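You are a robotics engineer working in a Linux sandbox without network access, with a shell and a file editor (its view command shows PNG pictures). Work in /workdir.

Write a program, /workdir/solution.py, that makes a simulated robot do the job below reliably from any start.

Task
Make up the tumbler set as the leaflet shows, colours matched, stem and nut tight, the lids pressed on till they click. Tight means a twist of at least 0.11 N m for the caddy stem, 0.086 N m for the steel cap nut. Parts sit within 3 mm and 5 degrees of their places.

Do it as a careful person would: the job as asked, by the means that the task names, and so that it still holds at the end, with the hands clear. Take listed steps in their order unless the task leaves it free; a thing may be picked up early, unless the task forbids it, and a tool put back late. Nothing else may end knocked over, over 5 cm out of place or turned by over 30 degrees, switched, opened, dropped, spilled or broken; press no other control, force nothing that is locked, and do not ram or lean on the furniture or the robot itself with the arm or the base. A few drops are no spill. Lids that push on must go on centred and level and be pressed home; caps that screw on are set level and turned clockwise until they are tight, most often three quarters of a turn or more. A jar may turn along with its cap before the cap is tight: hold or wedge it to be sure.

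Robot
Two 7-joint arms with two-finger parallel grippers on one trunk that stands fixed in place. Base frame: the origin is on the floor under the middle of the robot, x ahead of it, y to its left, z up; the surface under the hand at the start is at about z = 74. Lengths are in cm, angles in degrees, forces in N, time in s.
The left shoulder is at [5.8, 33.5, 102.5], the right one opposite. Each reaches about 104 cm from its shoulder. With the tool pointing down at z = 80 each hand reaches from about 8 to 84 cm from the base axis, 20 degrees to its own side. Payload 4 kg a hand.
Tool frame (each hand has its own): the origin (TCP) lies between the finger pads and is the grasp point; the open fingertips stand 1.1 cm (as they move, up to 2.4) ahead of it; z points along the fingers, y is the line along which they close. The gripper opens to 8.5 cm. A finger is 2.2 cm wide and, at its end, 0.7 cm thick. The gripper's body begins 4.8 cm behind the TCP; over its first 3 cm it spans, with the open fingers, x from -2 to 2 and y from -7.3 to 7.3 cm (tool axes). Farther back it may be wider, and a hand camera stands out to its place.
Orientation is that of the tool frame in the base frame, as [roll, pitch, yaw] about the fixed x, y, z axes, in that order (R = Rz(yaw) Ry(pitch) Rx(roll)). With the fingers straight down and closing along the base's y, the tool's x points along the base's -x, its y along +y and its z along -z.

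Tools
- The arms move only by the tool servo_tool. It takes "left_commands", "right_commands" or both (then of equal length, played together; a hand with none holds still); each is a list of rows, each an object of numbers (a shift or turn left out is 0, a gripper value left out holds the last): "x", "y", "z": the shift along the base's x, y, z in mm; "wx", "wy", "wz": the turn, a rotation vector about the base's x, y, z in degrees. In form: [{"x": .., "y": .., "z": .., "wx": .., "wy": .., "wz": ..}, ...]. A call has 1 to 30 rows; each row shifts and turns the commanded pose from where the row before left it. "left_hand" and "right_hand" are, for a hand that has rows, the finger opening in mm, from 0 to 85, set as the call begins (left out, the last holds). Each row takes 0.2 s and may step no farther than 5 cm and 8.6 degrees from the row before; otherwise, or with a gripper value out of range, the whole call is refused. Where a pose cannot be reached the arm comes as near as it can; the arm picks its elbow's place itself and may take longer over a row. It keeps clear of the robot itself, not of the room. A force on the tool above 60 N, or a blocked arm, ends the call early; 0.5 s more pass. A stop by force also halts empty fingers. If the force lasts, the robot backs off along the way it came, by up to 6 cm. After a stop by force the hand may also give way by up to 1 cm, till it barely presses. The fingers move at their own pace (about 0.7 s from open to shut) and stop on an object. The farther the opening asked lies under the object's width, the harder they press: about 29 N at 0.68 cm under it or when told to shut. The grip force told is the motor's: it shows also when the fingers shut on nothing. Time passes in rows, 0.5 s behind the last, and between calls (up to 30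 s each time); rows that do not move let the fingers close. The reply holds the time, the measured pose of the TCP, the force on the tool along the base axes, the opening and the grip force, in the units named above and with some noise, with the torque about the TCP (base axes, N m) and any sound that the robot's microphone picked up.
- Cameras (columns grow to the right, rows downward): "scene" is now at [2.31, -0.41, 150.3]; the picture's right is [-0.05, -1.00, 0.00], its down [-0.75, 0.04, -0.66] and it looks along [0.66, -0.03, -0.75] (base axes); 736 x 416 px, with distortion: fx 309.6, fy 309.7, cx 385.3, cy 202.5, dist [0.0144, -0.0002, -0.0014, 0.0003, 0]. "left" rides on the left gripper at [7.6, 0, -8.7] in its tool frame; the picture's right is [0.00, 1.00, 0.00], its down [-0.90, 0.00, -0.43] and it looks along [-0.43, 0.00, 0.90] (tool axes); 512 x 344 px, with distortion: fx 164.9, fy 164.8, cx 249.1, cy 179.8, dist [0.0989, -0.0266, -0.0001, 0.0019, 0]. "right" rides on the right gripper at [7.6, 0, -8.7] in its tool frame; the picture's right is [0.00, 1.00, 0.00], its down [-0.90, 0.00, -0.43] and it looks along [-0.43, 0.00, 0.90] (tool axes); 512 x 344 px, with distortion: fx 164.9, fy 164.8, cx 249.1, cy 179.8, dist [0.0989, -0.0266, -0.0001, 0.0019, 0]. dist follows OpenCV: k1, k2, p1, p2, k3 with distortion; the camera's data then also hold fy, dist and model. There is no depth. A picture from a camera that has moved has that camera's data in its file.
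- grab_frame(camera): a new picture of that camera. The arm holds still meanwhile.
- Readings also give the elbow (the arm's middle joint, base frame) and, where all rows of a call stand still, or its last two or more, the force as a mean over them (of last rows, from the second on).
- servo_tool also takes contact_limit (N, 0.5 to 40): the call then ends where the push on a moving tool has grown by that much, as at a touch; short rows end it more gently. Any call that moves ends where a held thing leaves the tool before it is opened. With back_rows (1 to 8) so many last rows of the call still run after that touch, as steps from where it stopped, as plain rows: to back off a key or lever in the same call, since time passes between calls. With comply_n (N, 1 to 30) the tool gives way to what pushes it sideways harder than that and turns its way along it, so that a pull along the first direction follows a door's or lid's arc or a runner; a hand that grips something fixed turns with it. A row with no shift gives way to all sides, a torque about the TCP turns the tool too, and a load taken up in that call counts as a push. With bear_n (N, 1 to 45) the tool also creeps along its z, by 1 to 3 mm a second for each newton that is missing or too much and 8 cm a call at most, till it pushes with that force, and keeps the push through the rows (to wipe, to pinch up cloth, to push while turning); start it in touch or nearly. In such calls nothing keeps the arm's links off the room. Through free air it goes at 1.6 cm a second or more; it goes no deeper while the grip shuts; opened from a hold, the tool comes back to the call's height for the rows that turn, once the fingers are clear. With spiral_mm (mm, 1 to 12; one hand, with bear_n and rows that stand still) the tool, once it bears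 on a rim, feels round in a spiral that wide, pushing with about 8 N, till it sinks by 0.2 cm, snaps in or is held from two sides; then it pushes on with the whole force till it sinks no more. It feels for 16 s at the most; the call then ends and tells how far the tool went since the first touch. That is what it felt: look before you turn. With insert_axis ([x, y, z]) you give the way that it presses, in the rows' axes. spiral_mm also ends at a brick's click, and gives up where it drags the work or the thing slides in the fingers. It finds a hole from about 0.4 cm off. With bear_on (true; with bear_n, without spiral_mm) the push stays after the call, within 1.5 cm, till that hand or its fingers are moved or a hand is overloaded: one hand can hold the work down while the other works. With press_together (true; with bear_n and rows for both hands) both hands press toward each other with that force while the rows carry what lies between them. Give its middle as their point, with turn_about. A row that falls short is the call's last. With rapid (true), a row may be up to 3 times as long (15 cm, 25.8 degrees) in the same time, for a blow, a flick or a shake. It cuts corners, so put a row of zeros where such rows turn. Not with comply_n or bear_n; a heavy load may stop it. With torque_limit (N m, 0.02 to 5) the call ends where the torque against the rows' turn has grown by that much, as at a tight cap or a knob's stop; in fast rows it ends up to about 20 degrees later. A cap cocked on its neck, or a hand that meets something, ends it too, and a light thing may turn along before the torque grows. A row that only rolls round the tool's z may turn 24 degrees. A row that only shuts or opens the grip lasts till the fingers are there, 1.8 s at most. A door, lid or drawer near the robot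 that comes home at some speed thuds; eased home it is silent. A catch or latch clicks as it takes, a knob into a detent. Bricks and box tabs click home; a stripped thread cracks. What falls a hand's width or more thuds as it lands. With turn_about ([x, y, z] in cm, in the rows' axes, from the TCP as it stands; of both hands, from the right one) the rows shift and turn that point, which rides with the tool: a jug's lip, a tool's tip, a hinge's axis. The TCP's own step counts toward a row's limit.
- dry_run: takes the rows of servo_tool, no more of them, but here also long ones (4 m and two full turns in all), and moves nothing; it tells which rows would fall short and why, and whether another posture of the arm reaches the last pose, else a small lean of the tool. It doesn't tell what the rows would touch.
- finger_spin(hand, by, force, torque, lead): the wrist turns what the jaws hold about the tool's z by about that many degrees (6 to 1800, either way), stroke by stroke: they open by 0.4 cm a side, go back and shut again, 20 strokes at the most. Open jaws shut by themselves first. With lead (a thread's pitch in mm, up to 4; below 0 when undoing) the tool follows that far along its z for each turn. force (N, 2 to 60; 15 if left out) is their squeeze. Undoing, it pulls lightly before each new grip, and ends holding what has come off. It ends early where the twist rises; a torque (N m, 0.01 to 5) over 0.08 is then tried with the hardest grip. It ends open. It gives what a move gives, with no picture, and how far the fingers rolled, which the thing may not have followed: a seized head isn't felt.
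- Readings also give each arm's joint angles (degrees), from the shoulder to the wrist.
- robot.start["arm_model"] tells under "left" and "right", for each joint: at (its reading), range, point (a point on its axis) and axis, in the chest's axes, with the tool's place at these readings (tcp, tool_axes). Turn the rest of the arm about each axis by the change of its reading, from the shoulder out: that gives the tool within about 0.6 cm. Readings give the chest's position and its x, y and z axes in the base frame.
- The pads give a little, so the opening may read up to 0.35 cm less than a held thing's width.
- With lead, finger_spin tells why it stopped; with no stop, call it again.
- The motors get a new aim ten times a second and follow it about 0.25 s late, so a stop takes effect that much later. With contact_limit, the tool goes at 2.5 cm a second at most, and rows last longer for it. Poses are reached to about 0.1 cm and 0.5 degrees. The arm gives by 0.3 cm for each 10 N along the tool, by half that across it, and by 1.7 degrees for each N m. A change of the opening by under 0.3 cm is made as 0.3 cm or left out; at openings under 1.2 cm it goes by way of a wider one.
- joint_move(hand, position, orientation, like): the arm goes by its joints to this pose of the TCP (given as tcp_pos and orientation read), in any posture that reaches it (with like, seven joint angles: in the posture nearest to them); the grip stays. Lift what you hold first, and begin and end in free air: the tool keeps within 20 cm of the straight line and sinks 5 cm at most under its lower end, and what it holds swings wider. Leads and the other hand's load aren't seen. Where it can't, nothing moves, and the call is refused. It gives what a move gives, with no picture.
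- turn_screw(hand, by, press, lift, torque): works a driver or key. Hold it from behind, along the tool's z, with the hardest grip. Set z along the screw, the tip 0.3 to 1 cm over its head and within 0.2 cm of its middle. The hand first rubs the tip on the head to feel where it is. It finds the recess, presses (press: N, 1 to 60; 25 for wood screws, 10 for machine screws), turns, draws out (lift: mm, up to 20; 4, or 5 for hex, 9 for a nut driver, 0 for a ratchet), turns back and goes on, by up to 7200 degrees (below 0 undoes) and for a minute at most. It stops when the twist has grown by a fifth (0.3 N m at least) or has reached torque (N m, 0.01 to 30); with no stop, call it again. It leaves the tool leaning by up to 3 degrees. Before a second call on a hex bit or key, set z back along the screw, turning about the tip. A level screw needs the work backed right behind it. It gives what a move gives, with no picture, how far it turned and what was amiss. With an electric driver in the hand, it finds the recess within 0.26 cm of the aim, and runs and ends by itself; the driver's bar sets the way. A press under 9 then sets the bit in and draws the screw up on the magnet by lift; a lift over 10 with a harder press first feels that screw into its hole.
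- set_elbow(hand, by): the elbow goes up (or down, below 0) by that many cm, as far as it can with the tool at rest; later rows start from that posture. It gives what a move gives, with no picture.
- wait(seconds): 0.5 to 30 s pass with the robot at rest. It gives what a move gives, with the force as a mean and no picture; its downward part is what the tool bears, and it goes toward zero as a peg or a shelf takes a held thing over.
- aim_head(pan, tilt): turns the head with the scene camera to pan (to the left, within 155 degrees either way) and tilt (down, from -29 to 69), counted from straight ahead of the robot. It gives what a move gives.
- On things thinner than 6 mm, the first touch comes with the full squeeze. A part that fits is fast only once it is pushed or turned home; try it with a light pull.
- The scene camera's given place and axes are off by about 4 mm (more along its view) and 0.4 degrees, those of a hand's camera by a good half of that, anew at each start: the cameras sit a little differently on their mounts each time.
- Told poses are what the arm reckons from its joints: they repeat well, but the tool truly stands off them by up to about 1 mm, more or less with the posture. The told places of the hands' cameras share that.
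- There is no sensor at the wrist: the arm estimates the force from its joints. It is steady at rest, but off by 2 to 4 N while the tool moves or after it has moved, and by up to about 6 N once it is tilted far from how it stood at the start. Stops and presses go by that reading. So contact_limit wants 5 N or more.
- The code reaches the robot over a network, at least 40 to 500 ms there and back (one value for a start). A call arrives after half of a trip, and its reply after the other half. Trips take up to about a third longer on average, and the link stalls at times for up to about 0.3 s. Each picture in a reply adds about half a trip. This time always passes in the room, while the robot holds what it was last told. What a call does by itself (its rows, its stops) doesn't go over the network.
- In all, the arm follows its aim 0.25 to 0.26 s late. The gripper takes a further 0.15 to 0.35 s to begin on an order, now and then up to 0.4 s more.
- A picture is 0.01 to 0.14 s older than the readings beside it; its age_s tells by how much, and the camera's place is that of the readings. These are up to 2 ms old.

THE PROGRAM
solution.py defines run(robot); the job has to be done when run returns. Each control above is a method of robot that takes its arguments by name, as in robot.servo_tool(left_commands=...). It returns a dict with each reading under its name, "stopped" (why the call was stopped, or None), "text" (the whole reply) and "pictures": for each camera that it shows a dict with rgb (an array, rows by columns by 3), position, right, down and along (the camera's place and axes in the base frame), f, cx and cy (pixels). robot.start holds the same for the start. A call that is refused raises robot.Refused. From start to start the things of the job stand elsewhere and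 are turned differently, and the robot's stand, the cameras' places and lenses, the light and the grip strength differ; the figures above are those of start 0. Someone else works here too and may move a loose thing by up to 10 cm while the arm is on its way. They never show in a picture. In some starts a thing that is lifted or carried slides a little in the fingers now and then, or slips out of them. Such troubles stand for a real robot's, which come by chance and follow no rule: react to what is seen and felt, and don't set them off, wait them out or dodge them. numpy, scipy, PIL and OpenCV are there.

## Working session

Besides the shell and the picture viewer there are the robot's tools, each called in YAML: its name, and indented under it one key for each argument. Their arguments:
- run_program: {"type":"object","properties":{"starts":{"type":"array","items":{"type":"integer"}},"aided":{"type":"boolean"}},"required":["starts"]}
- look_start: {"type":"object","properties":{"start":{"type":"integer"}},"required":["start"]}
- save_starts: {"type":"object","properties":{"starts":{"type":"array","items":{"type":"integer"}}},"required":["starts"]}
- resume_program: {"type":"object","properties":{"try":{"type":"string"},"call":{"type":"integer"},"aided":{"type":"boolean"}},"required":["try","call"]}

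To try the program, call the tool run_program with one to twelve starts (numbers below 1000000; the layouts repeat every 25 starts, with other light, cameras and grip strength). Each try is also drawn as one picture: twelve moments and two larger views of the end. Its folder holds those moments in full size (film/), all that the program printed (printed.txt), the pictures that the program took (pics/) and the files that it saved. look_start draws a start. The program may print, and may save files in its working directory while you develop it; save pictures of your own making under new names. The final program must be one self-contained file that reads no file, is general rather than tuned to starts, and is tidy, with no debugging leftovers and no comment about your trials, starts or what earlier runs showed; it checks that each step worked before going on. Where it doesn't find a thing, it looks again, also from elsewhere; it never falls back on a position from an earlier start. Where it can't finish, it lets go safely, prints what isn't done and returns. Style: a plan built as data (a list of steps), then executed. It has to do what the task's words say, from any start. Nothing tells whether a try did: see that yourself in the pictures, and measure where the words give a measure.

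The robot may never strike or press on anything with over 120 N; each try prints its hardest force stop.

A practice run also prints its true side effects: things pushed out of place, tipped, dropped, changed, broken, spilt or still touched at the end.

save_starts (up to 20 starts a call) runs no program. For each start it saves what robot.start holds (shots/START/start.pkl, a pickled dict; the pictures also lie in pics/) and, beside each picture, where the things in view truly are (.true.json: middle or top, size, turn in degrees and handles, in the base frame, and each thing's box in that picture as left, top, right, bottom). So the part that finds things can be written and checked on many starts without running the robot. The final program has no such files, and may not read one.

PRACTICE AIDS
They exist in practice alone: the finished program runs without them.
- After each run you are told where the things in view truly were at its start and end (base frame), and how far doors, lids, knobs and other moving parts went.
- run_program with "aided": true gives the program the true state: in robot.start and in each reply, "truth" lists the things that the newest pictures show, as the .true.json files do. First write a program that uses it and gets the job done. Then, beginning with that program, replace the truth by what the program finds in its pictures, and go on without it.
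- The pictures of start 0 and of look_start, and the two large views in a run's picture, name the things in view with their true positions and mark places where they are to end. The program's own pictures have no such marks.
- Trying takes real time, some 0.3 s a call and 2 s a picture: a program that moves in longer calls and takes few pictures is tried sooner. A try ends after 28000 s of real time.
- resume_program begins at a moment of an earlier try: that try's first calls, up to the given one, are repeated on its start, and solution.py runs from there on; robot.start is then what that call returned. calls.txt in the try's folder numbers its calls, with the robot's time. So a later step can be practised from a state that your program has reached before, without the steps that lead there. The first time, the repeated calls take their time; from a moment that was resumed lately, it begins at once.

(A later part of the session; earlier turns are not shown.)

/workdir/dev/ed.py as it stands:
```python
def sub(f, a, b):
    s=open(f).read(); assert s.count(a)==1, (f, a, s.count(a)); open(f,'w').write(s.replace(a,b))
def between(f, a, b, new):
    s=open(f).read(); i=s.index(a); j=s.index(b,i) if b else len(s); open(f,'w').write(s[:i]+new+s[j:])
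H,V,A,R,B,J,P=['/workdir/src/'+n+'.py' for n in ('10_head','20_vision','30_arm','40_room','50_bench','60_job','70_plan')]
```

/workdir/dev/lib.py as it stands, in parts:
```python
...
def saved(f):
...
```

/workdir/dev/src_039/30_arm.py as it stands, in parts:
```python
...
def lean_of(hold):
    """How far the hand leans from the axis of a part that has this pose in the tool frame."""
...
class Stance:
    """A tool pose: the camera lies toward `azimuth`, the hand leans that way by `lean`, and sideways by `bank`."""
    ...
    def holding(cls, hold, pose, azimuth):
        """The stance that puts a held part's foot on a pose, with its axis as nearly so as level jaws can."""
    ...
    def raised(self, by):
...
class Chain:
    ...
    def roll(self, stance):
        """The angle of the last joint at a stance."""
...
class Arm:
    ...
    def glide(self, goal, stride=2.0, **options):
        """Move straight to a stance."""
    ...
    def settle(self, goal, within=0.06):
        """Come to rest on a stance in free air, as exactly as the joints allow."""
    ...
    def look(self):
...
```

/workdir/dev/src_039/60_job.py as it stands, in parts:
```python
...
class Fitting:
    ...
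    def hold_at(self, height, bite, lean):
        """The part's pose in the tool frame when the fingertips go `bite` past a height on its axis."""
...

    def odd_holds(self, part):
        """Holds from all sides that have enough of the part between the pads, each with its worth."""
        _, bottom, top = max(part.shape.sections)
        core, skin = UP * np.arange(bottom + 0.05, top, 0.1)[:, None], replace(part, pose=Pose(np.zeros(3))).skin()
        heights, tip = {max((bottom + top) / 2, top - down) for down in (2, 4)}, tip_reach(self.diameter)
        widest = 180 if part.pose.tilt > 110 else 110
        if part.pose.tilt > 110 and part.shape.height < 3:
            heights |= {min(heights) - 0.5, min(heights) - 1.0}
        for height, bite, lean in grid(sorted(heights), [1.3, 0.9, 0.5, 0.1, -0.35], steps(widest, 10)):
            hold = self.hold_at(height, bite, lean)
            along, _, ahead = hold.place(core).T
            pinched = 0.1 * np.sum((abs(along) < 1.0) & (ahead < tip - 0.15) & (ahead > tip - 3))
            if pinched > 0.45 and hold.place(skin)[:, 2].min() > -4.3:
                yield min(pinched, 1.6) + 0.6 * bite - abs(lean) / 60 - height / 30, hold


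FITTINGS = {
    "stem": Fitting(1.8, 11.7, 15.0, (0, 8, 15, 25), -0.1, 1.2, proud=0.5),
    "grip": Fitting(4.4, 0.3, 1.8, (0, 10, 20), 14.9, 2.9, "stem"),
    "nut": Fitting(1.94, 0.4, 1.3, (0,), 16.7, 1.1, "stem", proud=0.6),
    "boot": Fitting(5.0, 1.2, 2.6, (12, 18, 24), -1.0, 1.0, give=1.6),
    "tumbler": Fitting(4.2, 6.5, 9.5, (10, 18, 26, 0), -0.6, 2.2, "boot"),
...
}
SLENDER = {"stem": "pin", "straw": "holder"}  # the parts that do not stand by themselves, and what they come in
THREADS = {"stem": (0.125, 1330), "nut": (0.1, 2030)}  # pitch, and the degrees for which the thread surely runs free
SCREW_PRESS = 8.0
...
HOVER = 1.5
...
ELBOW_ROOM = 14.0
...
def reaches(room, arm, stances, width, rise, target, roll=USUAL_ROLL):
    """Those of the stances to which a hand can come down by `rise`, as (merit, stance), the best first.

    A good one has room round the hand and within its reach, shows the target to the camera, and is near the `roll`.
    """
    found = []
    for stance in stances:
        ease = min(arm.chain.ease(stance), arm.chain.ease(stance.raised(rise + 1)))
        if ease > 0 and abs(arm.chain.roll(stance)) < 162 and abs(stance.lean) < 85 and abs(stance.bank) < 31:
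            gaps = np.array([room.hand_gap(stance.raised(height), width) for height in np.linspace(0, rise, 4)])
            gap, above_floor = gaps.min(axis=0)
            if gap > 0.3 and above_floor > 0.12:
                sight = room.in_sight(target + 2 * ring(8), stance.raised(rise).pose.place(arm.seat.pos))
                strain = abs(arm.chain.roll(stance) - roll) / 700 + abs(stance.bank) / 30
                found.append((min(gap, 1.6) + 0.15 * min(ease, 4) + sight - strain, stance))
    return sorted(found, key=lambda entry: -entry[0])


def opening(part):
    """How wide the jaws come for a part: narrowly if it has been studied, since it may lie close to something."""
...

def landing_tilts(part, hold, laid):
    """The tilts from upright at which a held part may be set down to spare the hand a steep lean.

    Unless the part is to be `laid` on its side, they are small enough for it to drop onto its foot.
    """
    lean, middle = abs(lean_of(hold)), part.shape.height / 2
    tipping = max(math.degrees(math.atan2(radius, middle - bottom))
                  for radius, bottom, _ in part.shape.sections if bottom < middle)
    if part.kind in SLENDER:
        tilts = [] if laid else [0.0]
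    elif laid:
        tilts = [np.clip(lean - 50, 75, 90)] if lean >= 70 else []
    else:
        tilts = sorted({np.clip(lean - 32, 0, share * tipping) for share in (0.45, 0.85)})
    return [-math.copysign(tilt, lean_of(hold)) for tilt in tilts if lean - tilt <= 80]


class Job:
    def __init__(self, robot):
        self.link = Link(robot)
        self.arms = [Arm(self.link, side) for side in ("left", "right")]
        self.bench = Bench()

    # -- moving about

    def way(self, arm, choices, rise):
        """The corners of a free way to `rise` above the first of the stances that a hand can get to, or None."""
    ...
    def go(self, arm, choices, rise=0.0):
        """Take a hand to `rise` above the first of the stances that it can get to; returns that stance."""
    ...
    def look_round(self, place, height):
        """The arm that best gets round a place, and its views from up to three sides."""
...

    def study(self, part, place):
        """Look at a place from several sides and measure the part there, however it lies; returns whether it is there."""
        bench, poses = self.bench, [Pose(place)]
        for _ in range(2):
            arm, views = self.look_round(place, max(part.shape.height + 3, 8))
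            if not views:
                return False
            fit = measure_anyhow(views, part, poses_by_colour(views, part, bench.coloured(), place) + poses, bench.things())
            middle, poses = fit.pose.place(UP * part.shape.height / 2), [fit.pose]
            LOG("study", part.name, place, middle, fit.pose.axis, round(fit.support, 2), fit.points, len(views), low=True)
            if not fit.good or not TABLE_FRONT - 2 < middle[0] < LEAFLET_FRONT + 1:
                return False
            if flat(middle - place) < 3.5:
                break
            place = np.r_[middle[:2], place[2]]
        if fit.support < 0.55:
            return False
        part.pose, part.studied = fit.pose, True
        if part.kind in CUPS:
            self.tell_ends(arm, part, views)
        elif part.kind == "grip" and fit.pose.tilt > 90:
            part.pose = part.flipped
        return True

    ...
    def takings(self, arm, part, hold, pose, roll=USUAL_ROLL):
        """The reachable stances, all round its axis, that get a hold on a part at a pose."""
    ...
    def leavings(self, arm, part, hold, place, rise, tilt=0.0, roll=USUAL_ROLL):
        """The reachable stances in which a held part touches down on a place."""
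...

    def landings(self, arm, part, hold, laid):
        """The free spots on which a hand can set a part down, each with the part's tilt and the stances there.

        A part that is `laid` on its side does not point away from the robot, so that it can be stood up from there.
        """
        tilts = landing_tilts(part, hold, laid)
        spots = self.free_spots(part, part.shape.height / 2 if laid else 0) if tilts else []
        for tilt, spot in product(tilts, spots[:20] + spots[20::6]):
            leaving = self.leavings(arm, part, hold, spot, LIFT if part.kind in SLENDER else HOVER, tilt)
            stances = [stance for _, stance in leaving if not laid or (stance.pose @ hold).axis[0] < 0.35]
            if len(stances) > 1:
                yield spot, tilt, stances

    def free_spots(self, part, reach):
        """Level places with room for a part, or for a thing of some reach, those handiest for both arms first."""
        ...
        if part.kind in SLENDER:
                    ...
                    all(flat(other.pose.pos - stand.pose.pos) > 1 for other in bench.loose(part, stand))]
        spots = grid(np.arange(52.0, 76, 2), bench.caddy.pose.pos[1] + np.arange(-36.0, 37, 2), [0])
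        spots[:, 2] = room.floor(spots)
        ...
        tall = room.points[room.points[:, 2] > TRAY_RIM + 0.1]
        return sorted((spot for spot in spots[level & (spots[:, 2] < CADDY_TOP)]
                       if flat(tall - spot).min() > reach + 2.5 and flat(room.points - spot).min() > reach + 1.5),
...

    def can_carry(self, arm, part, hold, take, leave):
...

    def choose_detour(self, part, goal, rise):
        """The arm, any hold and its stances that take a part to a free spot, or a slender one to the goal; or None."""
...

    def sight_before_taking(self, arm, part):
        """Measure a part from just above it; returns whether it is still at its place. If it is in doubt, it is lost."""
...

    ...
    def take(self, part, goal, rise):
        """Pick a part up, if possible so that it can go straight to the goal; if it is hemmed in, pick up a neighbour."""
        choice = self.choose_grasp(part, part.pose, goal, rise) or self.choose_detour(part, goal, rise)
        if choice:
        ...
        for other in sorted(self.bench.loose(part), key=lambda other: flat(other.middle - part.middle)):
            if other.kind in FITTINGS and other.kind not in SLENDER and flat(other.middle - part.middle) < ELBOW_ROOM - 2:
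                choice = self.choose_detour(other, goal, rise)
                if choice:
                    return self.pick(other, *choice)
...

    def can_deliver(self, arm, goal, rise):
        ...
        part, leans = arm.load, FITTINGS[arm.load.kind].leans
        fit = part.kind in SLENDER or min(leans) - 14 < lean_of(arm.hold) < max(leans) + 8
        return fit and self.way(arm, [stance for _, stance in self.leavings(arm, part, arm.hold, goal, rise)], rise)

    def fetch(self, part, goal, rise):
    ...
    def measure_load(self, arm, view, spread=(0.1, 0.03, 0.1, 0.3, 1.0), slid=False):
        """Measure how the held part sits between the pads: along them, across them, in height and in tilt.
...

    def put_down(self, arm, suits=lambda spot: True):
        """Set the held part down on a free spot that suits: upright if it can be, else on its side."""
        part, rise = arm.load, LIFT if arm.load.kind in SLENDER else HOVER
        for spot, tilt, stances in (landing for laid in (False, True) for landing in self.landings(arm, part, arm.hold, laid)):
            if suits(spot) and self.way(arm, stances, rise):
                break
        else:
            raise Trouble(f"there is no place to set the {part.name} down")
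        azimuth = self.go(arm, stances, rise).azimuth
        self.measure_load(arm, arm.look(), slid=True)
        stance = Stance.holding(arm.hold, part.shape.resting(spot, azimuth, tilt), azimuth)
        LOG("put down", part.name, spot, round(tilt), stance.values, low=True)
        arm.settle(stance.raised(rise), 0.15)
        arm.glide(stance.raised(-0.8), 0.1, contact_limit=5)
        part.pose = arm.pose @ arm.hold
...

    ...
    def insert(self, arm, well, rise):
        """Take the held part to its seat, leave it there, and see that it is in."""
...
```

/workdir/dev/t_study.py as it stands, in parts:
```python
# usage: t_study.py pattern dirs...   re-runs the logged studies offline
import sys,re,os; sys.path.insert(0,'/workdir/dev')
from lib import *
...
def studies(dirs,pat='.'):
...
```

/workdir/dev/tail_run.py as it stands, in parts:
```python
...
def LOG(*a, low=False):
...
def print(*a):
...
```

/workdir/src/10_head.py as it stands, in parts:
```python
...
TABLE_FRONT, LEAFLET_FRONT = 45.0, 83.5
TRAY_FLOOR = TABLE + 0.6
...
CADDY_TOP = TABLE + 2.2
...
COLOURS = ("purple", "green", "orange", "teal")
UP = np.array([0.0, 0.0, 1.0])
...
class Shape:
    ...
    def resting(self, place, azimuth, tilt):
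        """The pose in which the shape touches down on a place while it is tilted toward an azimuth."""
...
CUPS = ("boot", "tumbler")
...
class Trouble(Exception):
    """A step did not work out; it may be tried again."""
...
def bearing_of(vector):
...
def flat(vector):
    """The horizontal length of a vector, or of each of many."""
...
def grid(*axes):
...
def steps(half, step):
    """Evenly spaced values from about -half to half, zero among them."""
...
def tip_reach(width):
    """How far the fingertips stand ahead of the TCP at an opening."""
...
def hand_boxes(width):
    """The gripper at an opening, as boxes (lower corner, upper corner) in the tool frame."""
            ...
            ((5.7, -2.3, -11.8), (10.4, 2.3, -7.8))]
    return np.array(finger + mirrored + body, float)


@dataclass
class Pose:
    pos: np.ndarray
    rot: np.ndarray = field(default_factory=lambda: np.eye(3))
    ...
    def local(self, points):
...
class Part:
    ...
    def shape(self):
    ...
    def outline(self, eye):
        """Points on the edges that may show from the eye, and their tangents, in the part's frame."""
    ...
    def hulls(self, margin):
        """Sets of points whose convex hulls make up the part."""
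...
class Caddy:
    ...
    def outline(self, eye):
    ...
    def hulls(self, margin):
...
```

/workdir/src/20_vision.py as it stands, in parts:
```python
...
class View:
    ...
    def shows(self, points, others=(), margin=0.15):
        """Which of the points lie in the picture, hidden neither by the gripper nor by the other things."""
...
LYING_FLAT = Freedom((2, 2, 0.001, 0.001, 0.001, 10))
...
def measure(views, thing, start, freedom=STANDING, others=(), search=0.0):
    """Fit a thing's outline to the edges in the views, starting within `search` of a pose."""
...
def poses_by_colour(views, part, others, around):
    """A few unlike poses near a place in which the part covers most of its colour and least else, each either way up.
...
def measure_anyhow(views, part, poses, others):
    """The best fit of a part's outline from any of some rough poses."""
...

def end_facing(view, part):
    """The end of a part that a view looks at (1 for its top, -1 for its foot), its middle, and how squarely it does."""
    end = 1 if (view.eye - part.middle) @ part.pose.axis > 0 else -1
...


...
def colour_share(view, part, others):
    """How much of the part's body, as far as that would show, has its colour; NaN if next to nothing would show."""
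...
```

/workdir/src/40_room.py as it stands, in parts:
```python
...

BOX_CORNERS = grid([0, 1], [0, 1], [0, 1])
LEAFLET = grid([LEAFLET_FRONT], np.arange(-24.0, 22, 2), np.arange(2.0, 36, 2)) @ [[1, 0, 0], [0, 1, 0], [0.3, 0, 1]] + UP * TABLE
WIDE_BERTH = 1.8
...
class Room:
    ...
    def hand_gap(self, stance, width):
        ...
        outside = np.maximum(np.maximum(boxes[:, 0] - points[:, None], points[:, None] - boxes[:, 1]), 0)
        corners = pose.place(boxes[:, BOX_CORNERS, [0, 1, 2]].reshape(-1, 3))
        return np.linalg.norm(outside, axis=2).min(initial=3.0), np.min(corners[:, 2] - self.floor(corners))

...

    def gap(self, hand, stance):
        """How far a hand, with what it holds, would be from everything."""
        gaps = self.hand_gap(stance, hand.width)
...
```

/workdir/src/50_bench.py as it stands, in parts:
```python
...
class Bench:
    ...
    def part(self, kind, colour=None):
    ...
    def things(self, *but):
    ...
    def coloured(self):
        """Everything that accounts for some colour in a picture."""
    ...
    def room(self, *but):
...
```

```bash
cd /workdir && cat > /tmp/e2.py <<'E'
import sys; sys.path.insert(0,'/workdir/dev')
from ed import *
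sub(V,'''def end_facing(view, part):
''','''def at_rest(views, part, fit, floor, others):
    """The fit of a part that rests squarely on a level surface, if that suits the views as well as a free fit; else that."""
    pivot, tilt = UP * part.shape.height / 2, 90 * round(fit.pose.tilt / 90)
    middle = fit.pose.place(pivot)
    pose = part.shape.resting(np.r_[middle[:2], floor], bearing_of(fit.pose.axis), tilt)
    if abs(tilt - fit.pose.tilt) > 60 / max(pivot[2], 2 * part.shape.radius) or abs(pose.place(pivot) - middle)[2] > 0.5:
        return fit
    square = measure(views, part, pose, replace(LYING_FLAT, pivot=pivot), others, search=0.3)
    return square if square.support > fit.support - 0.08 else fit


def end_facing(view, part):
''')
E
python /tmp/e2.py
cat > dev/t_study2.py <<'E'
# usage: t_study2.py pattern dirs...   studies offline with plausibility measures
import sys; sys.path.insert(0,'/workdir/dev')
from t_study import *
for name,views,b,p,place,tr in studies(sys.argv[2:],sys.argv[1]):
    if not views: continue
    th=b.things()
    fit=measure_anyhow(views,p,poses_by_colour(views,p,b.coloured(),place)+[Pose(place)],th); mid=fit.pose.place(UP*p.shape.height/2)
    floor=b.room().floor(mid[None])[0]; f2=at_rest(views,p,fit,floor,th); p.pose=f2.pose
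    full=sum(len(p.outline(p.pose.local(v.eye))[0]) for v in views)
    low=np.concatenate(p.hulls(0)); low=np.min(low[:,2]-b.room(p).floor(low))
    trs=[t for t in views and saved.last['truth'] or [] if t['name'].endswith(p.kind) and (p.colour in t['name'] or p.colour not in COLOURS)] if hasattr(saved,'last') else []
    print(f'{name:28s}','err',tr and round(float(np.linalg.norm(p.middle-tr['centre'])),1),'tilt',round(fit.pose.tilt),round(f2.pose.tilt),tr and tr.get('tilt'),'sup',round(fit.support,2),round(f2.support,2),'pts',f2.points,round(f2.points/full,2),'low',round(low,1),'col',np.array([colour_share(v,p,th) for v in views]),p.middle.round(1),flush=True)
E
export OMP_NUM_THREADS=1; (timeout 570 python dev/t_study2.py . runs/039_start{1,18,19,20} > /tmp/a.txt 2>&1 & timeout 570 python dev/t_study2.py . runs/039_start{21,22,23,24} runs/037_start11 > /tmp/b.txt 2>&1; wait); cat /tmp/a.txt /tmp/b.txt | cut -c3-150
```

```text
9_start1:75 stem           err None tilt 97 97 None sup 0.7 0.7 pts 459 0.98 low 0.6 col [1.   1.   0.99] [61.5  9.4 76.8]
9_start1:86 stem           err None tilt 97 97 None sup 0.8 0.8 pts 473 1.0 low 0.5 col [1.   1.   0.99] [61.6  9.2 76.6]
9_start1:289 grip          err 0.2 tilt 173 173 7 sup 0.93 0.93 pts 303 1.0 low 0.1 col [0.96 0.95 0.93] [ 58.8 -13.7  75.8]
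9_start1:482 orange lid    err 0.1 tilt 26 26 27 sup 0.88 0.88 pts 276 0.97 low -1.3 col [0.96 1.   0.97] [ 67.1 -11.5  76. ]
9_start1:552 teal lid      err 0.1 tilt 19 19 20 sup 0.87 0.87 pts 290 0.91 low 9.0 col [0.95 0.97 0.95] [53.3  3.7 85.6]
9_start1:617 straw         err 33.4 tilt 104 104 0 sup 0.7 0.7 pts 350 0.92 low -0.2 col [0.17 0.57 0.75] [68.5  1.2 76.1]
9_start1:630 straw         err 33.6 tilt 89 90 0 sup 0.6 0.59 pts 251 0.67 low -1.8 col [0.73 0.3  0.79] [68.7  1.1 74.6]
9_start1:644 straw         err 33.3 tilt 103 103 0 sup 0.74 0.74 pts 342 0.9 low -0.1 col [0.23 0.46 0.73] [68.5  1.1 76.1]
9_start1:656 straw         err 33.6 tilt 91 90 0 sup 0.61 0.61 pts 213 0.53 low -2.2 col [0.8  0.46 0.92] [68.7  1.1 74.6]
9_start1:670 straw         err 33.7 tilt 93 93 0 sup 0.74 0.74 pts 255 0.66 low -1.0 col [0.34 0.29 0.73] [68.6  1.4 75.2]
9_start1:682 straw         err 33.1 tilt 88 88 0 sup 0.66 0.66 pts 202 0.51 low -1.2 col [0.89 0.43 0.54] [68.3  0.7 75.1]
9_start1:712 straw         err 40.8 tilt 154 154 0 sup 0.57 0.57 pts 68 0.18 low -2.3 col [0.4  0.66 0.56] [54.1  3.7 80.5]
9_start1:725 straw         err 35.1 tilt 123 123 0 sup 0.61 0.61 pts 272 0.73 low -3.7 col [0.45 0.59 0.77] [67.3  2.4 74.6]
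9_start1:762 straw         err 34.8 tilt 93 93 0 sup 0.68 0.68 pts 280 0.72 low -1.1 col [0.25 0.38 0.72] [69.   2.5 75.1]
9_start1:775 straw         err 14.9 tilt 140 140 0 sup 0.54 0.54 pts 91 0.24 low 1.9 col [ nan  nan 0.04] [ 77.1 -16.2  82.3]
_start18:77 stem           err None tilt 93 93 None sup 0.33 0.33 pts 3 0.01 low -2.0 col [nan nan nan] [58.2 -0.6 75. ]
_start18:89 stem           err None tilt 106 106 None sup 0.28 0.28 pts 235 0.51 low -2.2 col [0.86 0.78 0.93] [58.7 -4.8 76.5]
_start18:113 stem          err None tilt 83 83 None sup 0.38 0.38 pts 26 0.05 low -2.9 col [1. 1. 1.] [58.2 -3.4 75.2]
_start18:124 stem          err None tilt 85 85 None sup 0.0 0.0 pts 0 0.0 low -2.9 col [nan nan nan] [61.  -1.6 74.9]
_start18:136 stem          err None tilt 103 103 None sup 0.33 0.33 pts 207 0.45 low -2.4 col [1. 1. 1.] [58.1  0.1 76.1]
_start18:161 stem          err None tilt 84 84 None sup 0.17 0.17 pts 93 0.19 low -2.2 col [ 0. nan  0.] [51.9  3.2 74.2]
_start18:274 green lid     err None tilt 1 1 None sup 0.86 0.86 pts 290 0.94 low 9.0 col [0.96 0.96 0.68] [61.9 -6.6 85.3]
_start18:316 teal lid      err 0.1 tilt 5 5 4 sup 0.86 0.86 pts 202 0.68 low -0.9 col [0.9  0.93 0.19] [53.3 -6.2 76.1]
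_start18:376 straw         err 36.6 tilt 168 168 0 sup 0.6 0.6 pts 131 0.37 low -6.9 col [0.69 0.69 1.  ] [57.9 -1.8 76.4]
_start18:388 straw         err 21.4 tilt 98 98 0 sup 0.62 0.62 pts 346 0.91 low -0.0 col [0.6  0.51 0.98] [ 64.4 -15.9  76.1]
_start18:438 straw         err 23.6 tilt 95 90 0 sup 0.63 0.68 pts 339 0.87 low -0.4 col [0.92 0.79 0.86] [ 68.1 -12.2  74.6]
_start18:448 straw         err 29.1 tilt 107 107 0 sup 0.64 0.64 pts 109 0.29 low -3.4 col [0.17 0.98 1.  ] [64.  -7.5 75.4]
_start18:466 orange lid    err 0.1 tilt 1 0 0 sup 0.68 0.68 pts 315 1.0 low -0.0 col [0.95 0.05 0.92] [ 59.2 -18.6  75.4]
_start18:502 straw         err 22.8 tilt 95 95 0 sup 0.58 0.58 pts 389 1.0 low -1.2 col [0.81 0.71 0.55] [ 70.7 -12.5  74.1]
_start18:513 straw         err 22.7 tilt 94 90 0 sup 0.55 0.57 pts 372 1.0 low -0.4 col [0.73 0.69 0.57] [ 70.6 -12.5  74.6]
_start18:546 straw         err 18.8 tilt 178 178 0 sup 0.64 0.64 pts 373 1.0 low 0.2 col [0.76 0.64 0.93] [ 64.1 -18.3  82. ]
_start18:558 straw         err 18.7 tilt 0 0 0 sup 0.92 0.9 pts 405 1.0 low 0.0 col [0.84 0.48 0.95] [ 64.1 -18.4  81.7]
_start19:116 purple tumbler err 0.1 tilt 0 0 0 sup 0.67 0.69 pts 393 1.01 low -0.0 col [0.94 0.95 0.87] [54.4 29.5 79.3]
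_start19:150 stem          err None tilt 0 0 None sup 0.9 0.89 pts 487 1.0 low -0.0 col [0.92 0.92 0.73] [69.  -4.7 82.9]
_start19:161 stem          err None tilt 0 0 None sup 0.89 0.85 pts 375 1.0 low -0.0 col [0.84 0.96 0.9 ] [69.  -4.8 82.9]
_start19:359 grip          err 0.2 tilt 19 19 19 sup 0.85 0.85 pts 302 1.0 low -0.0 col [0.95 0.6  0.92] [60.6 13.1 75.5]
_start19:456 purple boot   err 0.2 tilt 13 13 12 sup 0.7 0.7 pts 408 0.78 low -0.9 col [0.94 1.   0.99] [62.7  2.7 76.9]
_start19:608 purple lid    err None tilt 1 0 None sup 0.78 0.71 pts 291 0.93 low -0.0 col [0.99 0.83 0.95] [62.5 12.  74.8]
_start19:680 green lid     err None tilt 1 0 None sup 0.9 0.9 pts 317 1.0 low -0.0 col [1.   1.   0.99] [ 58.7 -31.4  75.4]
_start19:741 straw         err 35.4 tilt 128 128 0 sup 0.0 0.0 pts 0 0.0 low -5.0 col [nan nan nan] [62.  -1.4 75. ]
_start19:796 straw         err 36.5 tilt 50 50 0 sup 0.36 0.36 pts 162 0.41 low 2.3 col [0.6  0.48 0.94] [59.5 -0.6 83.3]
_start19:808 straw         err 20.1 tilt 3 3 0 sup 0.51 0.51 pts 384 1.0 low 2.4 col [0.18 0.69 0.04] [ 69.9 -14.4  84. ]
_start19:845 straw         err 20.5 tilt 91 90 0 sup 0.4 0.41 pts 317 0.81 low -2.0 col [0.79 0.7  0.86] [ 70.9 -14.8  74.6]
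_start19:856 straw         err 36.4 tilt 90 90 0 sup 0.65 0.65 pts 395 1.0 low -0.4 col [0.99 0.85 0.85] [ 54.8 -62.8  74.2]
_start19:866 straw         err 36.3 tilt 89 90 0 sup 0.53 0.5 pts 382 1.0 low 0.0 col [0.99 0.99 0.13] [ 54.6 -62.7  74.6]
_start19:885 straw         err 22.5 tilt 93 93 0 sup 0.71 0.71 pts 268 0.7 low -0.7 col [0.22 0.09 0.76] [ 69.4 -12.7  75.6]
_start19:896 straw         err 16.9 tilt 43 43 0 sup 0.37 0.37 pts 203 0.5 low -1.2 col [0.57 0.48 0.79] [ 72.2 -17.3  78.3]
_start19:911 straw         err 22.7 tilt 92 92 0 sup 0.59 0.59 pts 289 0.72 low -1.9 col [0.39 0.91 0.48] [ 69.7 -12.6  75.2]
_start19:926 orange lid    err 0.1 tilt 1 0 0 sup 0.92 0.91 pts 318 1.01 low -0.0 col [0.96 0.96 0.75] [ 54.  -19.8  75.4]
_start19:941 straw         err 22.4 tilt 89 89 0 sup 0.56 0.56 pts 286 0.72 low -1.4 col [0.7  0.46 0.82] [ 68.9 -13.   75.2]
_start19:952 straw         err 19.8 tilt 111 111 0 sup 0.37 0.37 pts 336 0.91 low -0.7 col [0.64 0.45 0.79] [ 69.9 -15.1  76.9]
_start20:82 stem           err None tilt 0 0 None sup 0.91 0.92 pts 486 1.0 low -0.0 col [0.98 0.85 0.98] [60.   5.  82.9]
aceback (most recent call last):
File "/workdir/dev/t_study2.py", line 4, in <module>
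  for name,views,b,p,place,tr in studies(sys.argv[2:],sys.argv[1]):
                                 ~~~~~~~^^^^^^^^^^^^^^^^^^^^^^^^^^
File "/workdir/dev/t_study.py", line 11, in studies
  vs=[saved(f) for f in fs]; vs=[x for x in vs if x[0].hand[0].pos[2]<99]; b=vs[-1][1]['bench']
                                                                             ~~^^^^
dexError: list index out of range
_start21:83 stem           err None tilt 0 0 None sup 0.83 0.81 pts 487 1.0 low 0.0 col [0.93 0.97 0.58] [ 55.3 -22.4  83.6]
_start21:301 nut           err None tilt 159 159 None sup 0.62 0.62 pts 117 0.99 low -0.9 col [0.82 0.68 1.  ] [60.9 -4.7 74.8]
_start21:358 nut           err None tilt 145 145 None sup 0.79 0.79 pts 119 0.98 low -0.9 col [0.82 0.36 0.92] [61.  -4.7 75.2]
_start21:376 nut           err None tilt 116 116 None sup 0.53 0.53 pts 116 0.95 low -1.8 col [0.91 0.36 0.96] [61.1 -4.6 75. ]
_start21:465 teal tumbler  err 0.1 tilt 0 0 0 sup 0.8 0.82 pts 391 1.0 low -0.0 col [0.97 0.92 0.86] [68.4 30.4 79.3]
_start21:523 green lid     err None tilt 1 0 None sup 0.85 0.85 pts 293 1.0 low -0.0 col [1. 1. 1.] [ 70.7 -10.8  75.4]
_start21:585 teal lid      err 0.2 tilt 177 180 180 sup 0.84 0.83 pts 319 0.82 low 0.0 col [0.92 0.83 0.89] [64.6  5.6 77.1]
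_start21:621 teal lid      err 0.1 tilt 1 0 0 sup 0.85 0.86 pts 314 1.0 low -0.0 col [0.96 1.   0.99] [ 52.2 -11.7  75.4]
_start21:684 straw         err 50.8 tilt 87 87 0 sup 0.7 0.7 pts 369 0.93 low -0.5 col [0.75 0.99 0.96] [55.  18.8 74.2]
_start21:696 straw         err 51.0 tilt 89 90 0 sup 0.66 0.6 pts 390 1.0 low -0.5 col [0.96 1.   0.97] [55.  19.  74.6]
_start21:733 straw         err 50.8 tilt 87 90 0 sup 0.67 0.61 pts 388 0.97 low 0.0 col [0.89 1.   0.96] [55.  18.9 74.6]
_start21:744 straw         err 51.3 tilt 89 90 0 sup 0.66 0.65 pts 392 1.0 low -0.3 col [0.97 0.94 0.91] [55.  19.4 74.6]
_start21:759 straw         err 50.9 tilt 87 90 0 sup 0.68 0.66 pts 386 0.97 low -0.1 col [0.87 1.   0.97] [55.1 19.  74.6]
_start21:771 straw         err 50.9 tilt 89 90 0 sup 0.7 0.7 pts 384 1.0 low -0.1 col [0.94 1.   0.95] [55.  19.  74.6]
_start21:805 straw         err 50.9 tilt 79 79 0 sup 0.72 0.72 pts 341 0.86 low -0.9 col [0.89 0.77 0.93] [56.6 19.8 75.4]
_start21:819 straw         err 50.9 tilt 81 81 0 sup 0.75 0.75 pts 352 0.88 low -0.4 col [0.98 0.86 0.93] [56.7 19.8 75.6]
_start22:82 stem           err None tilt 92 92 None sup 0.84 0.84 pts 448 0.92 low 0.1 col [1.   0.99 0.99] [60.6 10.6 75.8]
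_start22:94 stem           err None tilt 91 91 None sup 0.81 0.81 pts 448 0.93 low 0.2 col [1.   0.99 0.99] [60.6 10.6 75.8]
_start22:195 stem          err None tilt 72 72 None sup 0.51 0.51 pts 92 0.19 low -3.6 col [1.   0.4  0.44] [63.  -7.1 74. ]
_start22:207 stem          err None tilt 82 82 None sup 0.54 0.54 pts 24 0.05 low -3.3 col [1. 1. 1.] [58.4 -9.4 75. ]
_start22:233 stem          err None tilt 115 115 None sup 0.14 0.14 pts 471 1.0 low -1.7 col [0.66 1.   0.95] [57.4 53.5 76.3]
_start22:243 stem          err None tilt 103 103 None sup 0.13 0.13 pts 470 1.0 low 2.0 col [0.57 1.   0.91] [66.5 59.1 78.3]
_start22:329 green tumbler err 0.1 tilt 0 0 0 sup 0.84 0.84 pts 392 1.0 low -0.0 col [0.97 0.98 0.94] [68.3 28.8 79.3]
_start22:367 teal tumbler  err 0.1 tilt 0 0 0 sup 0.84 0.86 pts 391 1.0 low -0.0 col [0.97 0.92 0.97] [68.4 15.5 79.3]
_start22:407 purple lid    err None tilt 1 0 None sup 0.85 0.89 pts 315 1.0 low -0.0 col [1.   1.   0.99] [ 54.3 -33.9  75.4]
_start22:468 orange lid    err 0.1 tilt 1 0 0 sup 0.9 0.87 pts 204 0.69 low -0.3 col [1.   1.   0.26] [53.4 -6.  76.1]
_start22:531 straw         err 31.5 tilt 35 35 0 sup 0.45 0.45 pts 264 0.67 low -3.0 col [0.71 0.77 0.33] [ 65.8 -11.   77.1]
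_start22:541 straw         err 33.0 tilt 45 45 0 sup 0.41 0.41 pts 390 1.0 low 0.1 col [0.47 0.37 0.46] [67.  -8.6 81.6]
_start22:555 straw         err 35.0 tilt 90 90 0 sup 0.71 0.69 pts 374 1.0 low 0.0 col [0.41 0.79 0.68] [72.4 -6.6 74.6]
_start22:566 straw         err 35.6 tilt 88 88 0 sup 0.67 0.67 pts 394 0.99 low -1.2 col [0.64 0.66 0.96] [72.4 -6.1 73.5]
_start22:580 straw         err 35.0 tilt 87 90 0 sup 0.74 0.71 pts 374 1.0 low 0.0 col [0.51 0.83 0.7 ] [72.4 -6.6 74.6]
_start22:591 straw         err 34.9 tilt 89 90 0 sup 0.72 0.67 pts 375 1.0 low 0.0 col [0.55 0.84 0.88] [72.4 -6.6 74.6]
_start22:621 straw         err 31.1 tilt 146 146 0 sup 0.62 0.62 pts 222 0.6 low -3.0 col [0.77 0.   0.55] [ 63.3 -12.   79.5]
_start22:632 straw         err 28.5 tilt 93 93 0 sup 0.73 0.73 pts 125 0.33 low -1.7 col [0.66  nan 0.68] [ 58.2 -18.5  75.5]
_start22:646 straw         err 21.5 tilt 93 93 0 sup 0.78 0.78 pts 371 1.0 low -1.6 col [0.72 0.89 0.89] [ 66.7 -22.4  73.9]
_start22:657 straw         err 23.9 tilt 114 114 0 sup 0.57 0.57 pts 334 0.9 low -2.0 col [0.91 0.93 0.95] [ 60.4 -22.7  76. ]
_start22:685 green lid     err None tilt 0 0 None sup 0.84 0.86 pts 316 1.0 low 0.0 col [0.99 0.99 0.99] [ 58.7 -26.5  75.5]
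_start23:83 stem           err None tilt 90 90 None sup 0.89 0.89 pts 476 1.0 low 0.6 col [1.   1.   0.99] [ 52.9 -43.6  76.1]
_start23:94 stem           err None tilt 90 90 None sup 0.86 0.86 pts 472 1.0 low 0.6 col [0.99 1.   1.  ] [ 52.9 -43.6  76. ]
_start24:83 stem           err None tilt 90 90 None sup 0.67 0.66 pts 467 1.0 low 0.0 col [0.99 0.99 1.  ] [59.3  5.  77.1]
_start24:95 stem           err None tilt 90 90 None sup 0.68 0.63 pts 468 0.99 low 0.0 col [1. 1. 1.] [59.3  5.  77.1]
_start11:72 stem           err None tilt 100 100 None sup 0.81 0.81 pts 453 0.97 low 0.0 col [1. 1. 1.] [ 58.3 -11.1  76.5]
_start11:90 stem           err None tilt 101 101 None sup 0.65 0.65 pts 460 1.0 low 0.1 col [1. 1. 1.] [ 58.3 -11.2  76.6]
_start11:104 stem          err None tilt 109 109 None sup 0.51 0.51 pts 205 0.45 low -2.9 col [1.   0.91 1.  ] [54.8 -1.  76.1]
_start11:118 stem          err None tilt 90 90 None sup 0.4 0.33 pts 357 0.77 low 0.0 col [0.21 0.72 0.8 ] [61.7 60.4 74.9]
_start11:132 stem          err None tilt 99 99 None sup 0.69 0.69 pts 465 1.0 low 0.1 col [1.   1.   0.99] [ 58.3 -11.2  76.6]
_start11:144 stem          err None tilt 100 100 None sup 0.72 0.72 pts 372 0.79 low 0.0 col [1. 1. 1.] [ 58.3 -10.9  76.6]
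_start11:154 stem          err None tilt 99 99 None sup 0.74 0.74 pts 446 0.96 low 0.1 col [1. 1. 1.] [ 58.3 -11.   76.4]
_start11:170 stem          err None tilt 100 100 None sup 0.68 0.68 pts 462 1.0 low 0.1 col [1. 1. 1.] [ 58.3 -11.2  76.7]
_start11:185 stem          err None tilt 117 117 None sup 0.47 0.47 pts 159 0.36 low -5.3 col [0.7 nan 1. ] [ 52.3 -10.2  73.5]
_start11:199 stem          err None tilt 93 93 None sup 0.39 0.39 pts 351 0.75 low -1.0 col [0.13 0.63 0.85] [63.1 60.8 74.2]
_start11:215 stem          err None tilt 100 100 None sup 0.72 0.72 pts 369 0.79 low 0.0 col [1. 1. 1.] [ 58.3 -11.   76.6]
_start11:225 stem          err None tilt 100 100 None sup 0.78 0.78 pts 453 0.97 low 0.1 col [1. 1. 1.] [ 58.3 -11.   76.6]
_start11:241 stem          err None tilt 100 100 None sup 0.65 0.65 pts 462 1.0 low 0.1 col [1. 1. 1.] [ 58.3 -11.1  76.6]
_start11:256 stem          err None tilt 88 88 None sup 0.6 0.6 pts 50 0.11 low -2.1 col [nan nan nan] [53.  -3.9 74.3]
_start11:270 stem          err None tilt 92 92 None sup 0.38 0.38 pts 352 0.76 low -0.9 col [0.14 0.66 0.87] [62.7 60.8 74.2]
_start11:284 stem          err None tilt 99 99 None sup 0.71 0.71 pts 467 1.0 low 0.2 col [1.   1.   0.99] [ 58.3 -11.2  76.6]
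_start11:296 stem          err None tilt 100 100 None sup 0.7 0.7 pts 473 1.0 low 0.1 col [1. 1. 1.] [ 58.3 -11.1  76.5]
_start11:309 stem          err None tilt 79 79 None sup 0.65 0.65 pts 416 0.85 low -0.0 col [1. 1. 1.] [58.7 -8.3 77.1]
_start11:319 stem          err None tilt 100 100 None sup 0.79 0.79 pts 454 0.97 low 0.1 col [1. 1. 1.] [ 58.3 -11.   76.5]
_start11:334 stem          err None tilt 100 100 None sup 0.65 0.65 pts 462 1.0 low 0.1 col [1. 1. 1.] [ 58.3 -11.2  76.6]
_start11:347 stem          err None tilt 93 93 None sup 0.46 0.46 pts 52 0.11 low -2.0 col [1.    nan 0.91] [56.8 -3.2 75.3]
_start11:361 stem          err None tilt 91 91 None sup 0.4 0.4 pts 354 0.76 low -0.6 col [0.2  0.67 0.84] [62.1 60.7 74.4]
_start11:376 stem          err None tilt 99 99 None sup 0.72 0.72 pts 462 1.0 low 0.2 col [1.   1.   0.99] [ 58.3 -11.2  76.6]
_start11:390 stem          err None tilt 80 80 None sup 0.58 0.58 pts 405 0.83 low -0.2 col [0.9  1.   0.92] [58.5 -9.7 76.9]
_start11:401 stem          err None tilt 100 100 None sup 0.75 0.75 pts 453 0.97 low 0.1 col [1. 1. 1.] [ 58.3 -11.1  76.6]
_start11:417 stem          err None tilt 100 100 None sup 0.7 0.7 pts 462 1.0 low 0.1 col [1. 1. 1.] [ 58.3 -11.2  76.7]
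_start11:431 stem          err None tilt 110 110 None sup 0.5 0.5 pts 210 0.46 low -3.3 col [1.   0.91 1.  ] [54.9 -1.1 76.1]
_start11:445 stem          err None tilt 93 93 None sup 0.39 0.39 pts 354 0.76 low -1.1 col [0.12 0.64 0.87] [63.2 60.9 74.1]
_start11:461 stem          err None tilt 100 100 None sup 0.73 0.73 pts 369 0.79 low 0.0 col [1. 1. 1.] [ 58.3 -11.   76.6]
```

```bash
cd /workdir && cat > /tmp/e3.py <<'E'
import sys; sys.path.insert(0,'/workdir/dev')
from ed import *
between(V,'def at_rest(','def end_facing(','''def at_rest(views, part, fit, floor, others):
    """The fit of a part that rests squarely on a level surface, if that suits the views as well as a free fit; else that."""
    pivot = UP * part.shape.height / 2
    middle, fits = fit.pose.place(pivot), [replace(fit, support=fit.support - 0.08)]
    for swing, tilt in [(0, 0), (0, 180)] + [(swing, 90) for swing in range(0, 360, 180 if part.shape.slender else 30)]:
        pose = part.shape.resting(np.r_[middle[:2], floor], bearing_of(fit.pose.axis) + swing, tilt)
        if abs(pose.place(pivot) - middle)[2] < 0.7:
            fits.append(measure(views, part, pose, replace(LYING_FLAT, pivot=pivot), others, search=0.3))
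    best = max(fits, key=lambda each: each.support * min(each.points / max(fit.points, 1) + 0.1, 1))
    return fit if best is fits[0] else best


''')
sub(R,'''    def gap(self, hand, stance):
''','''    def admits(self, part, views):
        """Whether a part can be where it was measured: over the table, not sunk into it, and largely in view."""
        axis = part.pose.place(UP * np.linspace(0, part.shape.height, 8)[:, None])
        shown = np.concatenate([view.shows(part.skin(), self.things) for view in views])
        return (TABLE_FRONT - 2 < part.middle[0] < LEAFLET_FRONT + 1 and np.min(axis[:, 2] - self.floor(axis)) > -0.4
                and shown.mean() > 0.35)

    def gap(self, hand, stance):
''')
between(J,'    def study(self, part, place):','        if part.kind in CUPS:\n            self.tell_ends','''    def study(self, part, place):
        """Look at a place from several sides and measure the part there, however it lies; returns whether it is there."""
        bench, room, poses = self.bench, self.bench.room(), [Pose(place)]
        for _ in range(2):
            arm, views = self.look_round(place, max(part.shape.height + 3, 8))
            if not views:
                return False
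            fit = measure_anyhow(views, part, poses_by_colour(views, part, bench.coloured(), place) + poses, room.things)
            middle, poses = fit.pose.place(UP * part.shape.height / 2), [fit.pose]
            fit = at_rest(views, part, fit, room.floor(middle[None])[0], room.things)
            LOG("study", part.name, place, fit.pose.place(UP * part.shape.height / 2), fit.pose.axis, round(fit.support, 2), fit.points, len(views), low=True)
            if not fit.good or flat(middle - place) < 3.5:
                break
            place = np.r_[middle[:2], place[2]]
        if not (fit.good and fit.support > 0.55 and room.admits(replace(part, pose=fit.pose), views)):
            return False
        part.pose, part.studied = fit.pose, True
''')
between(J,'    def odd_holds(self, part):','FITTINGS = {','''    def odd_holds(self, part):
        """For each lean all round, the holds that get enough of the part between the pads, as (worth, hold)."""
        ends = [z for radius, *ends in part.shape.sections if radius > 0.85 * part.shape.radius for z in ends]
        bottom, top, tip = min(ends), max(ends), tip_reach(self.diameter)
        core, skin = UP * np.arange(bottom + 0.05, top, 0.1)[:, None], replace(part, pose=Pose(np.zeros(3))).skin()
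        heights = (bottom + top) / 2 + steps(1, 0.33) if top - bottom < 3 else top - np.array([2, 4])
        for lean in steps(180 if part.pose.tilt > 110 else 110, 10):
            holds = []
            for height, bite in grid(heights, BITES):
                hold = self.hold_at(height, bite, lean)
                along, _, ahead = hold.place(core).T
                pinched = (abs(along) < 1.0) & (ahead < tip - 0.15) & (ahead > tip - 3)
                if (pinched.sum() > 3 and hold.place(skin)[:, 2].min() > -4.3
                        and any(clears(part, hold, sign * part.pose.tilt) for sign in (1, -1))):
                    firm = min(0.1 * pinched.sum(), 1.6) + 0.6 * min(tip - ahead[pinched].mean(), 1.3)
                    holds.append((firm - 0.3 * abs(along[pinched].mean()) - abs(lean) / 60 - height / 30, hold))
            yield sorted(holds, key=lambda entry: -entry[0])


''')
sub(J,'''SLENDER = {"stem": "pin", "straw": "holder"}  # the parts that do not stand by themselves, and what they come in
''','''BITES = (1.3, 0.9, 0.45, 0.2, -0.1, -0.35)
SIDES = ("foot", "side", "head")
''')
sub(J,'''        ease = min(arm.chain.ease(stance), arm.chain.ease(stance.raised(rise + 1)))
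        if ease > 0 and abs(arm.chain.roll(stance)) < 162 and abs(stance.lean) < 85 and abs(stance.bank) < 31:
''','''        if abs(stance.lean) > 85 or abs(stance.bank) > 31:
            continue
        ease = min(arm.chain.ease(stance), arm.chain.ease(stance.raised(rise + 1)))
        if ease > 0 and abs(arm.chain.roll(stance)) < 162:
''')
between(J,'def landing_tilts(','class Job:','''def clears(part, hold, tilt):
    """Whether the hand stays off a level surface on which the held part rests at a tilt."""
    stance = Stance.holding(hold, part.shape.resting(np.zeros(3), 0, tilt), 0)
    return abs(stance.lean) <= 80 and stance.pose.place(hand_corners(opening(part)))[:, 2].min() > 0.12


def landing_tilts(part, hold, side):
    """The tilts from which a held part drops onto its foot, side or head, chosen to spare the hand a steep lean.

    A slender part is set down squarely, and on its foot only if the camera sees its length.
    """
    lean, middle, slender = abs(lean_of(hold)), part.shape.height / 2, part.shape.slender
    tipping = max(math.degrees(math.atan2(radius, middle - bottom))
                  for radius, bottom, _ in part.shape.sections if bottom < middle)
    if side == "foot" and slender:
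        tilts = [0.0] if lean_of(hold) > -20 else []
    elif side == "foot":
        tilts = sorted({np.clip(lean - 32, 0, share * tipping) for share in (0.45, 0.85)})
    elif side == "side":
        tilts = [90.0 if slender else np.clip(lean - 50, 75, 105)] if lean >= (40 if slender else 70) else []
    else:
        tilts = [180.0] if lean > 140 else []
    return [tilt for tilt in -np.copysign(tilts, lean_of(hold)) if clears(part, hold, tilt)]


''')
between(J,'    def landings(self','        spots = grid(np.arange(52.0','''    def landings(self, arm, part, hold, side):
        """The free spots on which a hand can set a part down on one of its sides, each with its tilt and the stances.

        A part that is laid down does not point away from the robot, so that it can be stood up from there.
        """
        tilts = landing_tilts(part, hold, side)
        spots = self.free_spots(part, part.shape.height / 2 if side == "side" else 0) if tilts else []
        for tilt, spot in product(tilts, spots[:20] + spots[20::6]):
            stances = [stance for _, stance in self.leavings(arm, part, hold, spot, HOVER, tilt)
                       if side != "side" or (stance.pose @ hold).axis[0] < 0.35]
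            if len(stances) > 1:
                yield spot, tilt, stances

    def free_spots(self, part, reach):
        """Level places with room for a part, or for a thing of some reach, those handiest for both arms first."""
        bench, room, reach = self.bench, self.bench.room(part), max(reach, part.shape.radius, 2.0)
''')
sub(J,'spots[level & (spots[:, 2] < CADDY_TOP)]','spots[level & (spots[:, 2] <= TRAY_FLOOR)]')
between(J,'    def choose_detour(self','    def sight_before_taking','''    def best_taking(self, arm, part, holds):
        """The first of a few of these holds that a hand can get on a part, as (merit, arm, hold, stances); or None."""
        for worth, hold in holds[::len(holds) // 5 + 1]:
            taking = self.takings(arm, part, hold, part.pose)
            if taking:
                return worth + taking[0][0] - abs(taking[0][1].lean) / 90, arm, hold, [stance for _, stance in taking]
        return None

    def choose_detour(self, part):
        """The arm, any hold and its stances that take a part to a free spot, if possible to stand there; or None."""
        fitting = FITTINGS[part.kind]
        usual, odd = [[(-lean / 80, fitting.hold(lean))] for lean in (0, 10, 20, 30)], list(fitting.odd_holds(part))
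        for groups, side in [(usual, "foot")] + [(odd, side) for side in SIDES]:
            groups = [[entry for entry in holds if landing_tilts(part, entry[1], side)] for holds in groups]
            choices = filter(None, (self.best_taking(arm, part, holds) for holds in groups for arm in self.arms))
            for _, arm, hold, stances in sorted(choices, key=lambda choice: -choice[0])[:12]:
                ends = (leavings[0].raised(HOVER) for *_, leavings in islice(self.landings(arm, part, hold, side), 2))
                if any(self.can_carry(arm, part, hold, stances[0], end) for end in ends):
                    return arm, hold, stances
        return None

''')
sub(J,'or self.choose_detour(part, goal, rise)','or self.choose_detour(part)')
sub(J,'''            if other.kind in FITTINGS and other.kind not in SLENDER and flat(other.middle - part.middle) < ELBOW_ROOM - 2:
                choice = self.choose_detour(other, goal, rise)
''','''            if other.kind in FITTINGS and not other.shape.slender and flat(other.middle - part.middle) < ELBOW_ROOM - 2:
                choice = self.choose_detour(other)
''')
sub(J,'''        fit = part.kind in SLENDER or min(leans) - 14 < lean_of(arm.hold) < max(leans) + 8
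        return fit and self.way(arm, [stance for _, stance in self.leavings(arm, part, arm.hold, goal, rise)], rise)
''','''        return (min(leans) - 14 < lean_of(arm.hold) < max(leans) + 8
                and self.way(arm, [stance for _, stance in self.leavings(arm, part, arm.hold, goal, rise)], rise))
''')
between(J,'    def put_down(self','        azimuth = self.go(arm, stances, rise).azimuth\n        self.measure_load(arm, arm.look(), slid=True)','''    def put_down(self, arm, suits=lambda spot: True):
        """Set the held part down on a free spot, if possible upright and on one that suits."""
        part = arm.load
        landings = (landing for side in SIDES for fussy in (True, False)
                    for landing in self.landings(arm, part, arm.hold, side) if not fussy or suits(landing[0]))
        spot, tilt, stances = next((landing for landing in landings if self.way(arm, landing[2], HOVER)), [None] * 3)
        if spot is None:
            raise Trouble(f"there is no place to set the {part.name} down")
''')
sub(J,'''        azimuth = self.go(arm, stances, rise).azimuth
        self.measure_load(arm, arm.look(), slid=True)''','''        azimuth = self.go(arm, stances, HOVER).azimuth
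        self.measure_load(arm, arm.look(), slid=True)''')
sub(J,'arm.settle(stance.raised(rise), 0.15)\n        arm.glide(stance.raised(-0.8)','arm.settle(stance.raised(HOVER), 0.15)\n        arm.glide(stance.raised(-0.8)')
sub(H,'''    return np.array(finger + mirrored + body, float)
''','''    return np.array(finger + mirrored + body, float)


def hand_corners(width):
    return hand_boxes(width)[:, grid([0, 1], [0, 1], [0, 1]), [0, 1, 2]].reshape(-1, 3)
''')
sub(R,'BOX_CORNERS = grid([0, 1], [0, 1], [0, 1])\n','')
sub(R,'corners = pose.place(boxes[:, BOX_CORNERS, [0, 1, 2]].reshape(-1, 3))','corners = pose.place(hand_corners(width))')
E
python /tmp/e3.py; grep -n SLENDER src/*.py; grep -n "pin\b\|\"pin\"" src/*.py
```

```text
src/10_head.py:74:    "pin": Shape(((0.35, 0, 1.1),)),
src/30_arm.py:242:    def spin(self, by, **options):
src/50_bench.py:14:        self.parts += [Part("straw", "steel") for _ in COLOURS] + [Part("nut", "steel"), Part("pin", "steel")]
src/50_bench.py:41:        """As the kit comes, a straw stands in each holder and the stem on a pin."""
src/50_bench.py:44:        self.part("pin").pose = self.part("stem").pose
src/60_job.py:242:            if part.kind not in ("straw", "pin") and not part.studied and abs(part.pose.pos[1] - middle) < 30:
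src/60_job.py:409:        stances = [Stance.of(Pose(pose.pos, level @ turn(UP * spin)) @ hold.inverse()) for spin in range(0, 360, 10)]
src/60_job.py:767:        arm.spin(150 + arm.chain.outward * arm.read("joint angles")[6])
src/60_job.py:770:        arm.spin(-8)
src/60_job.py:791:            arm.spin(-step, bear_n=SCREW_PRESS, torque_limit=0.5)
```

```bash
cd /workdir && python - <<'E'
import re,glob,collections
d=collections.defaultdict(list)
for f in glob.glob('runs/03[45679]_*/log.txt'):
    for l in open(f):
        m=re.match(r'. \d+ \d+ lower (?:\w+ )?(\w+) (-?[\d.]+)',l)
        if m: d[m[1]].append(float(m[2]))
import numpy as np
for k in ('boot','tumbler','nut'):
    v=np.sort(d[k]); print(k,v[(v>0.08)&(v<1.2)])
E
grep -h "^. [0-9]* [0-9]* load" runs/03[679]_*/log.txt | awk '{k=($5~/^(purple|green|orange|teal)$/)?$6:$5; s=($5~/^(purple|green|orange|teal)$/)?$7:$6; n=($5~/^(purple|green|orange|teal)$/)?$8:$7; if (s<0.4) print k,s,n}' | sort | uniq -c | awk '{printf "%s %s %s; ",$2,$3,$4}'
```

```text
boot [0.1  0.1  0.11 0.12 0.22 0.26 0.31 0.4  0.42 0.45 0.45 0.53 0.54 0.55
 0.55 0.56 0.57 0.59 0.6  0.6  0.61 0.65 0.65 0.69 0.69 0.69 0.7  0.71
 0.71 0.72 0.74 0.77 0.77 0.79 0.8  0.8  0.81 0.89 0.92 0.92 0.92]
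tumbler [0.23 0.38 0.47 0.64 0.71 0.72 0.77 0.97 1.   1.1  1.16]
nut [0.09 0.2  0.4  0.41 0.41 0.41 0.41 0.41 0.41 0.41 0.41 0.41 0.42 0.43
 0.43 0.43 0.43 0.43 0.44]
boot 0.0 0; boot 0.04 114; boot 0.31 45; boot 0.33 141; boot 0.36 138; boot 0.38 140; lid 0.2 60; lid 0.28 60; nut 0.22 27; nut 0.31 26; nut 0.37 27; stem 0.2 100; stem 0.2 110; straw 0.39 98; tumbler 0.19 58; tumbler 0.33 52; tumbler 0.33 89; 
```

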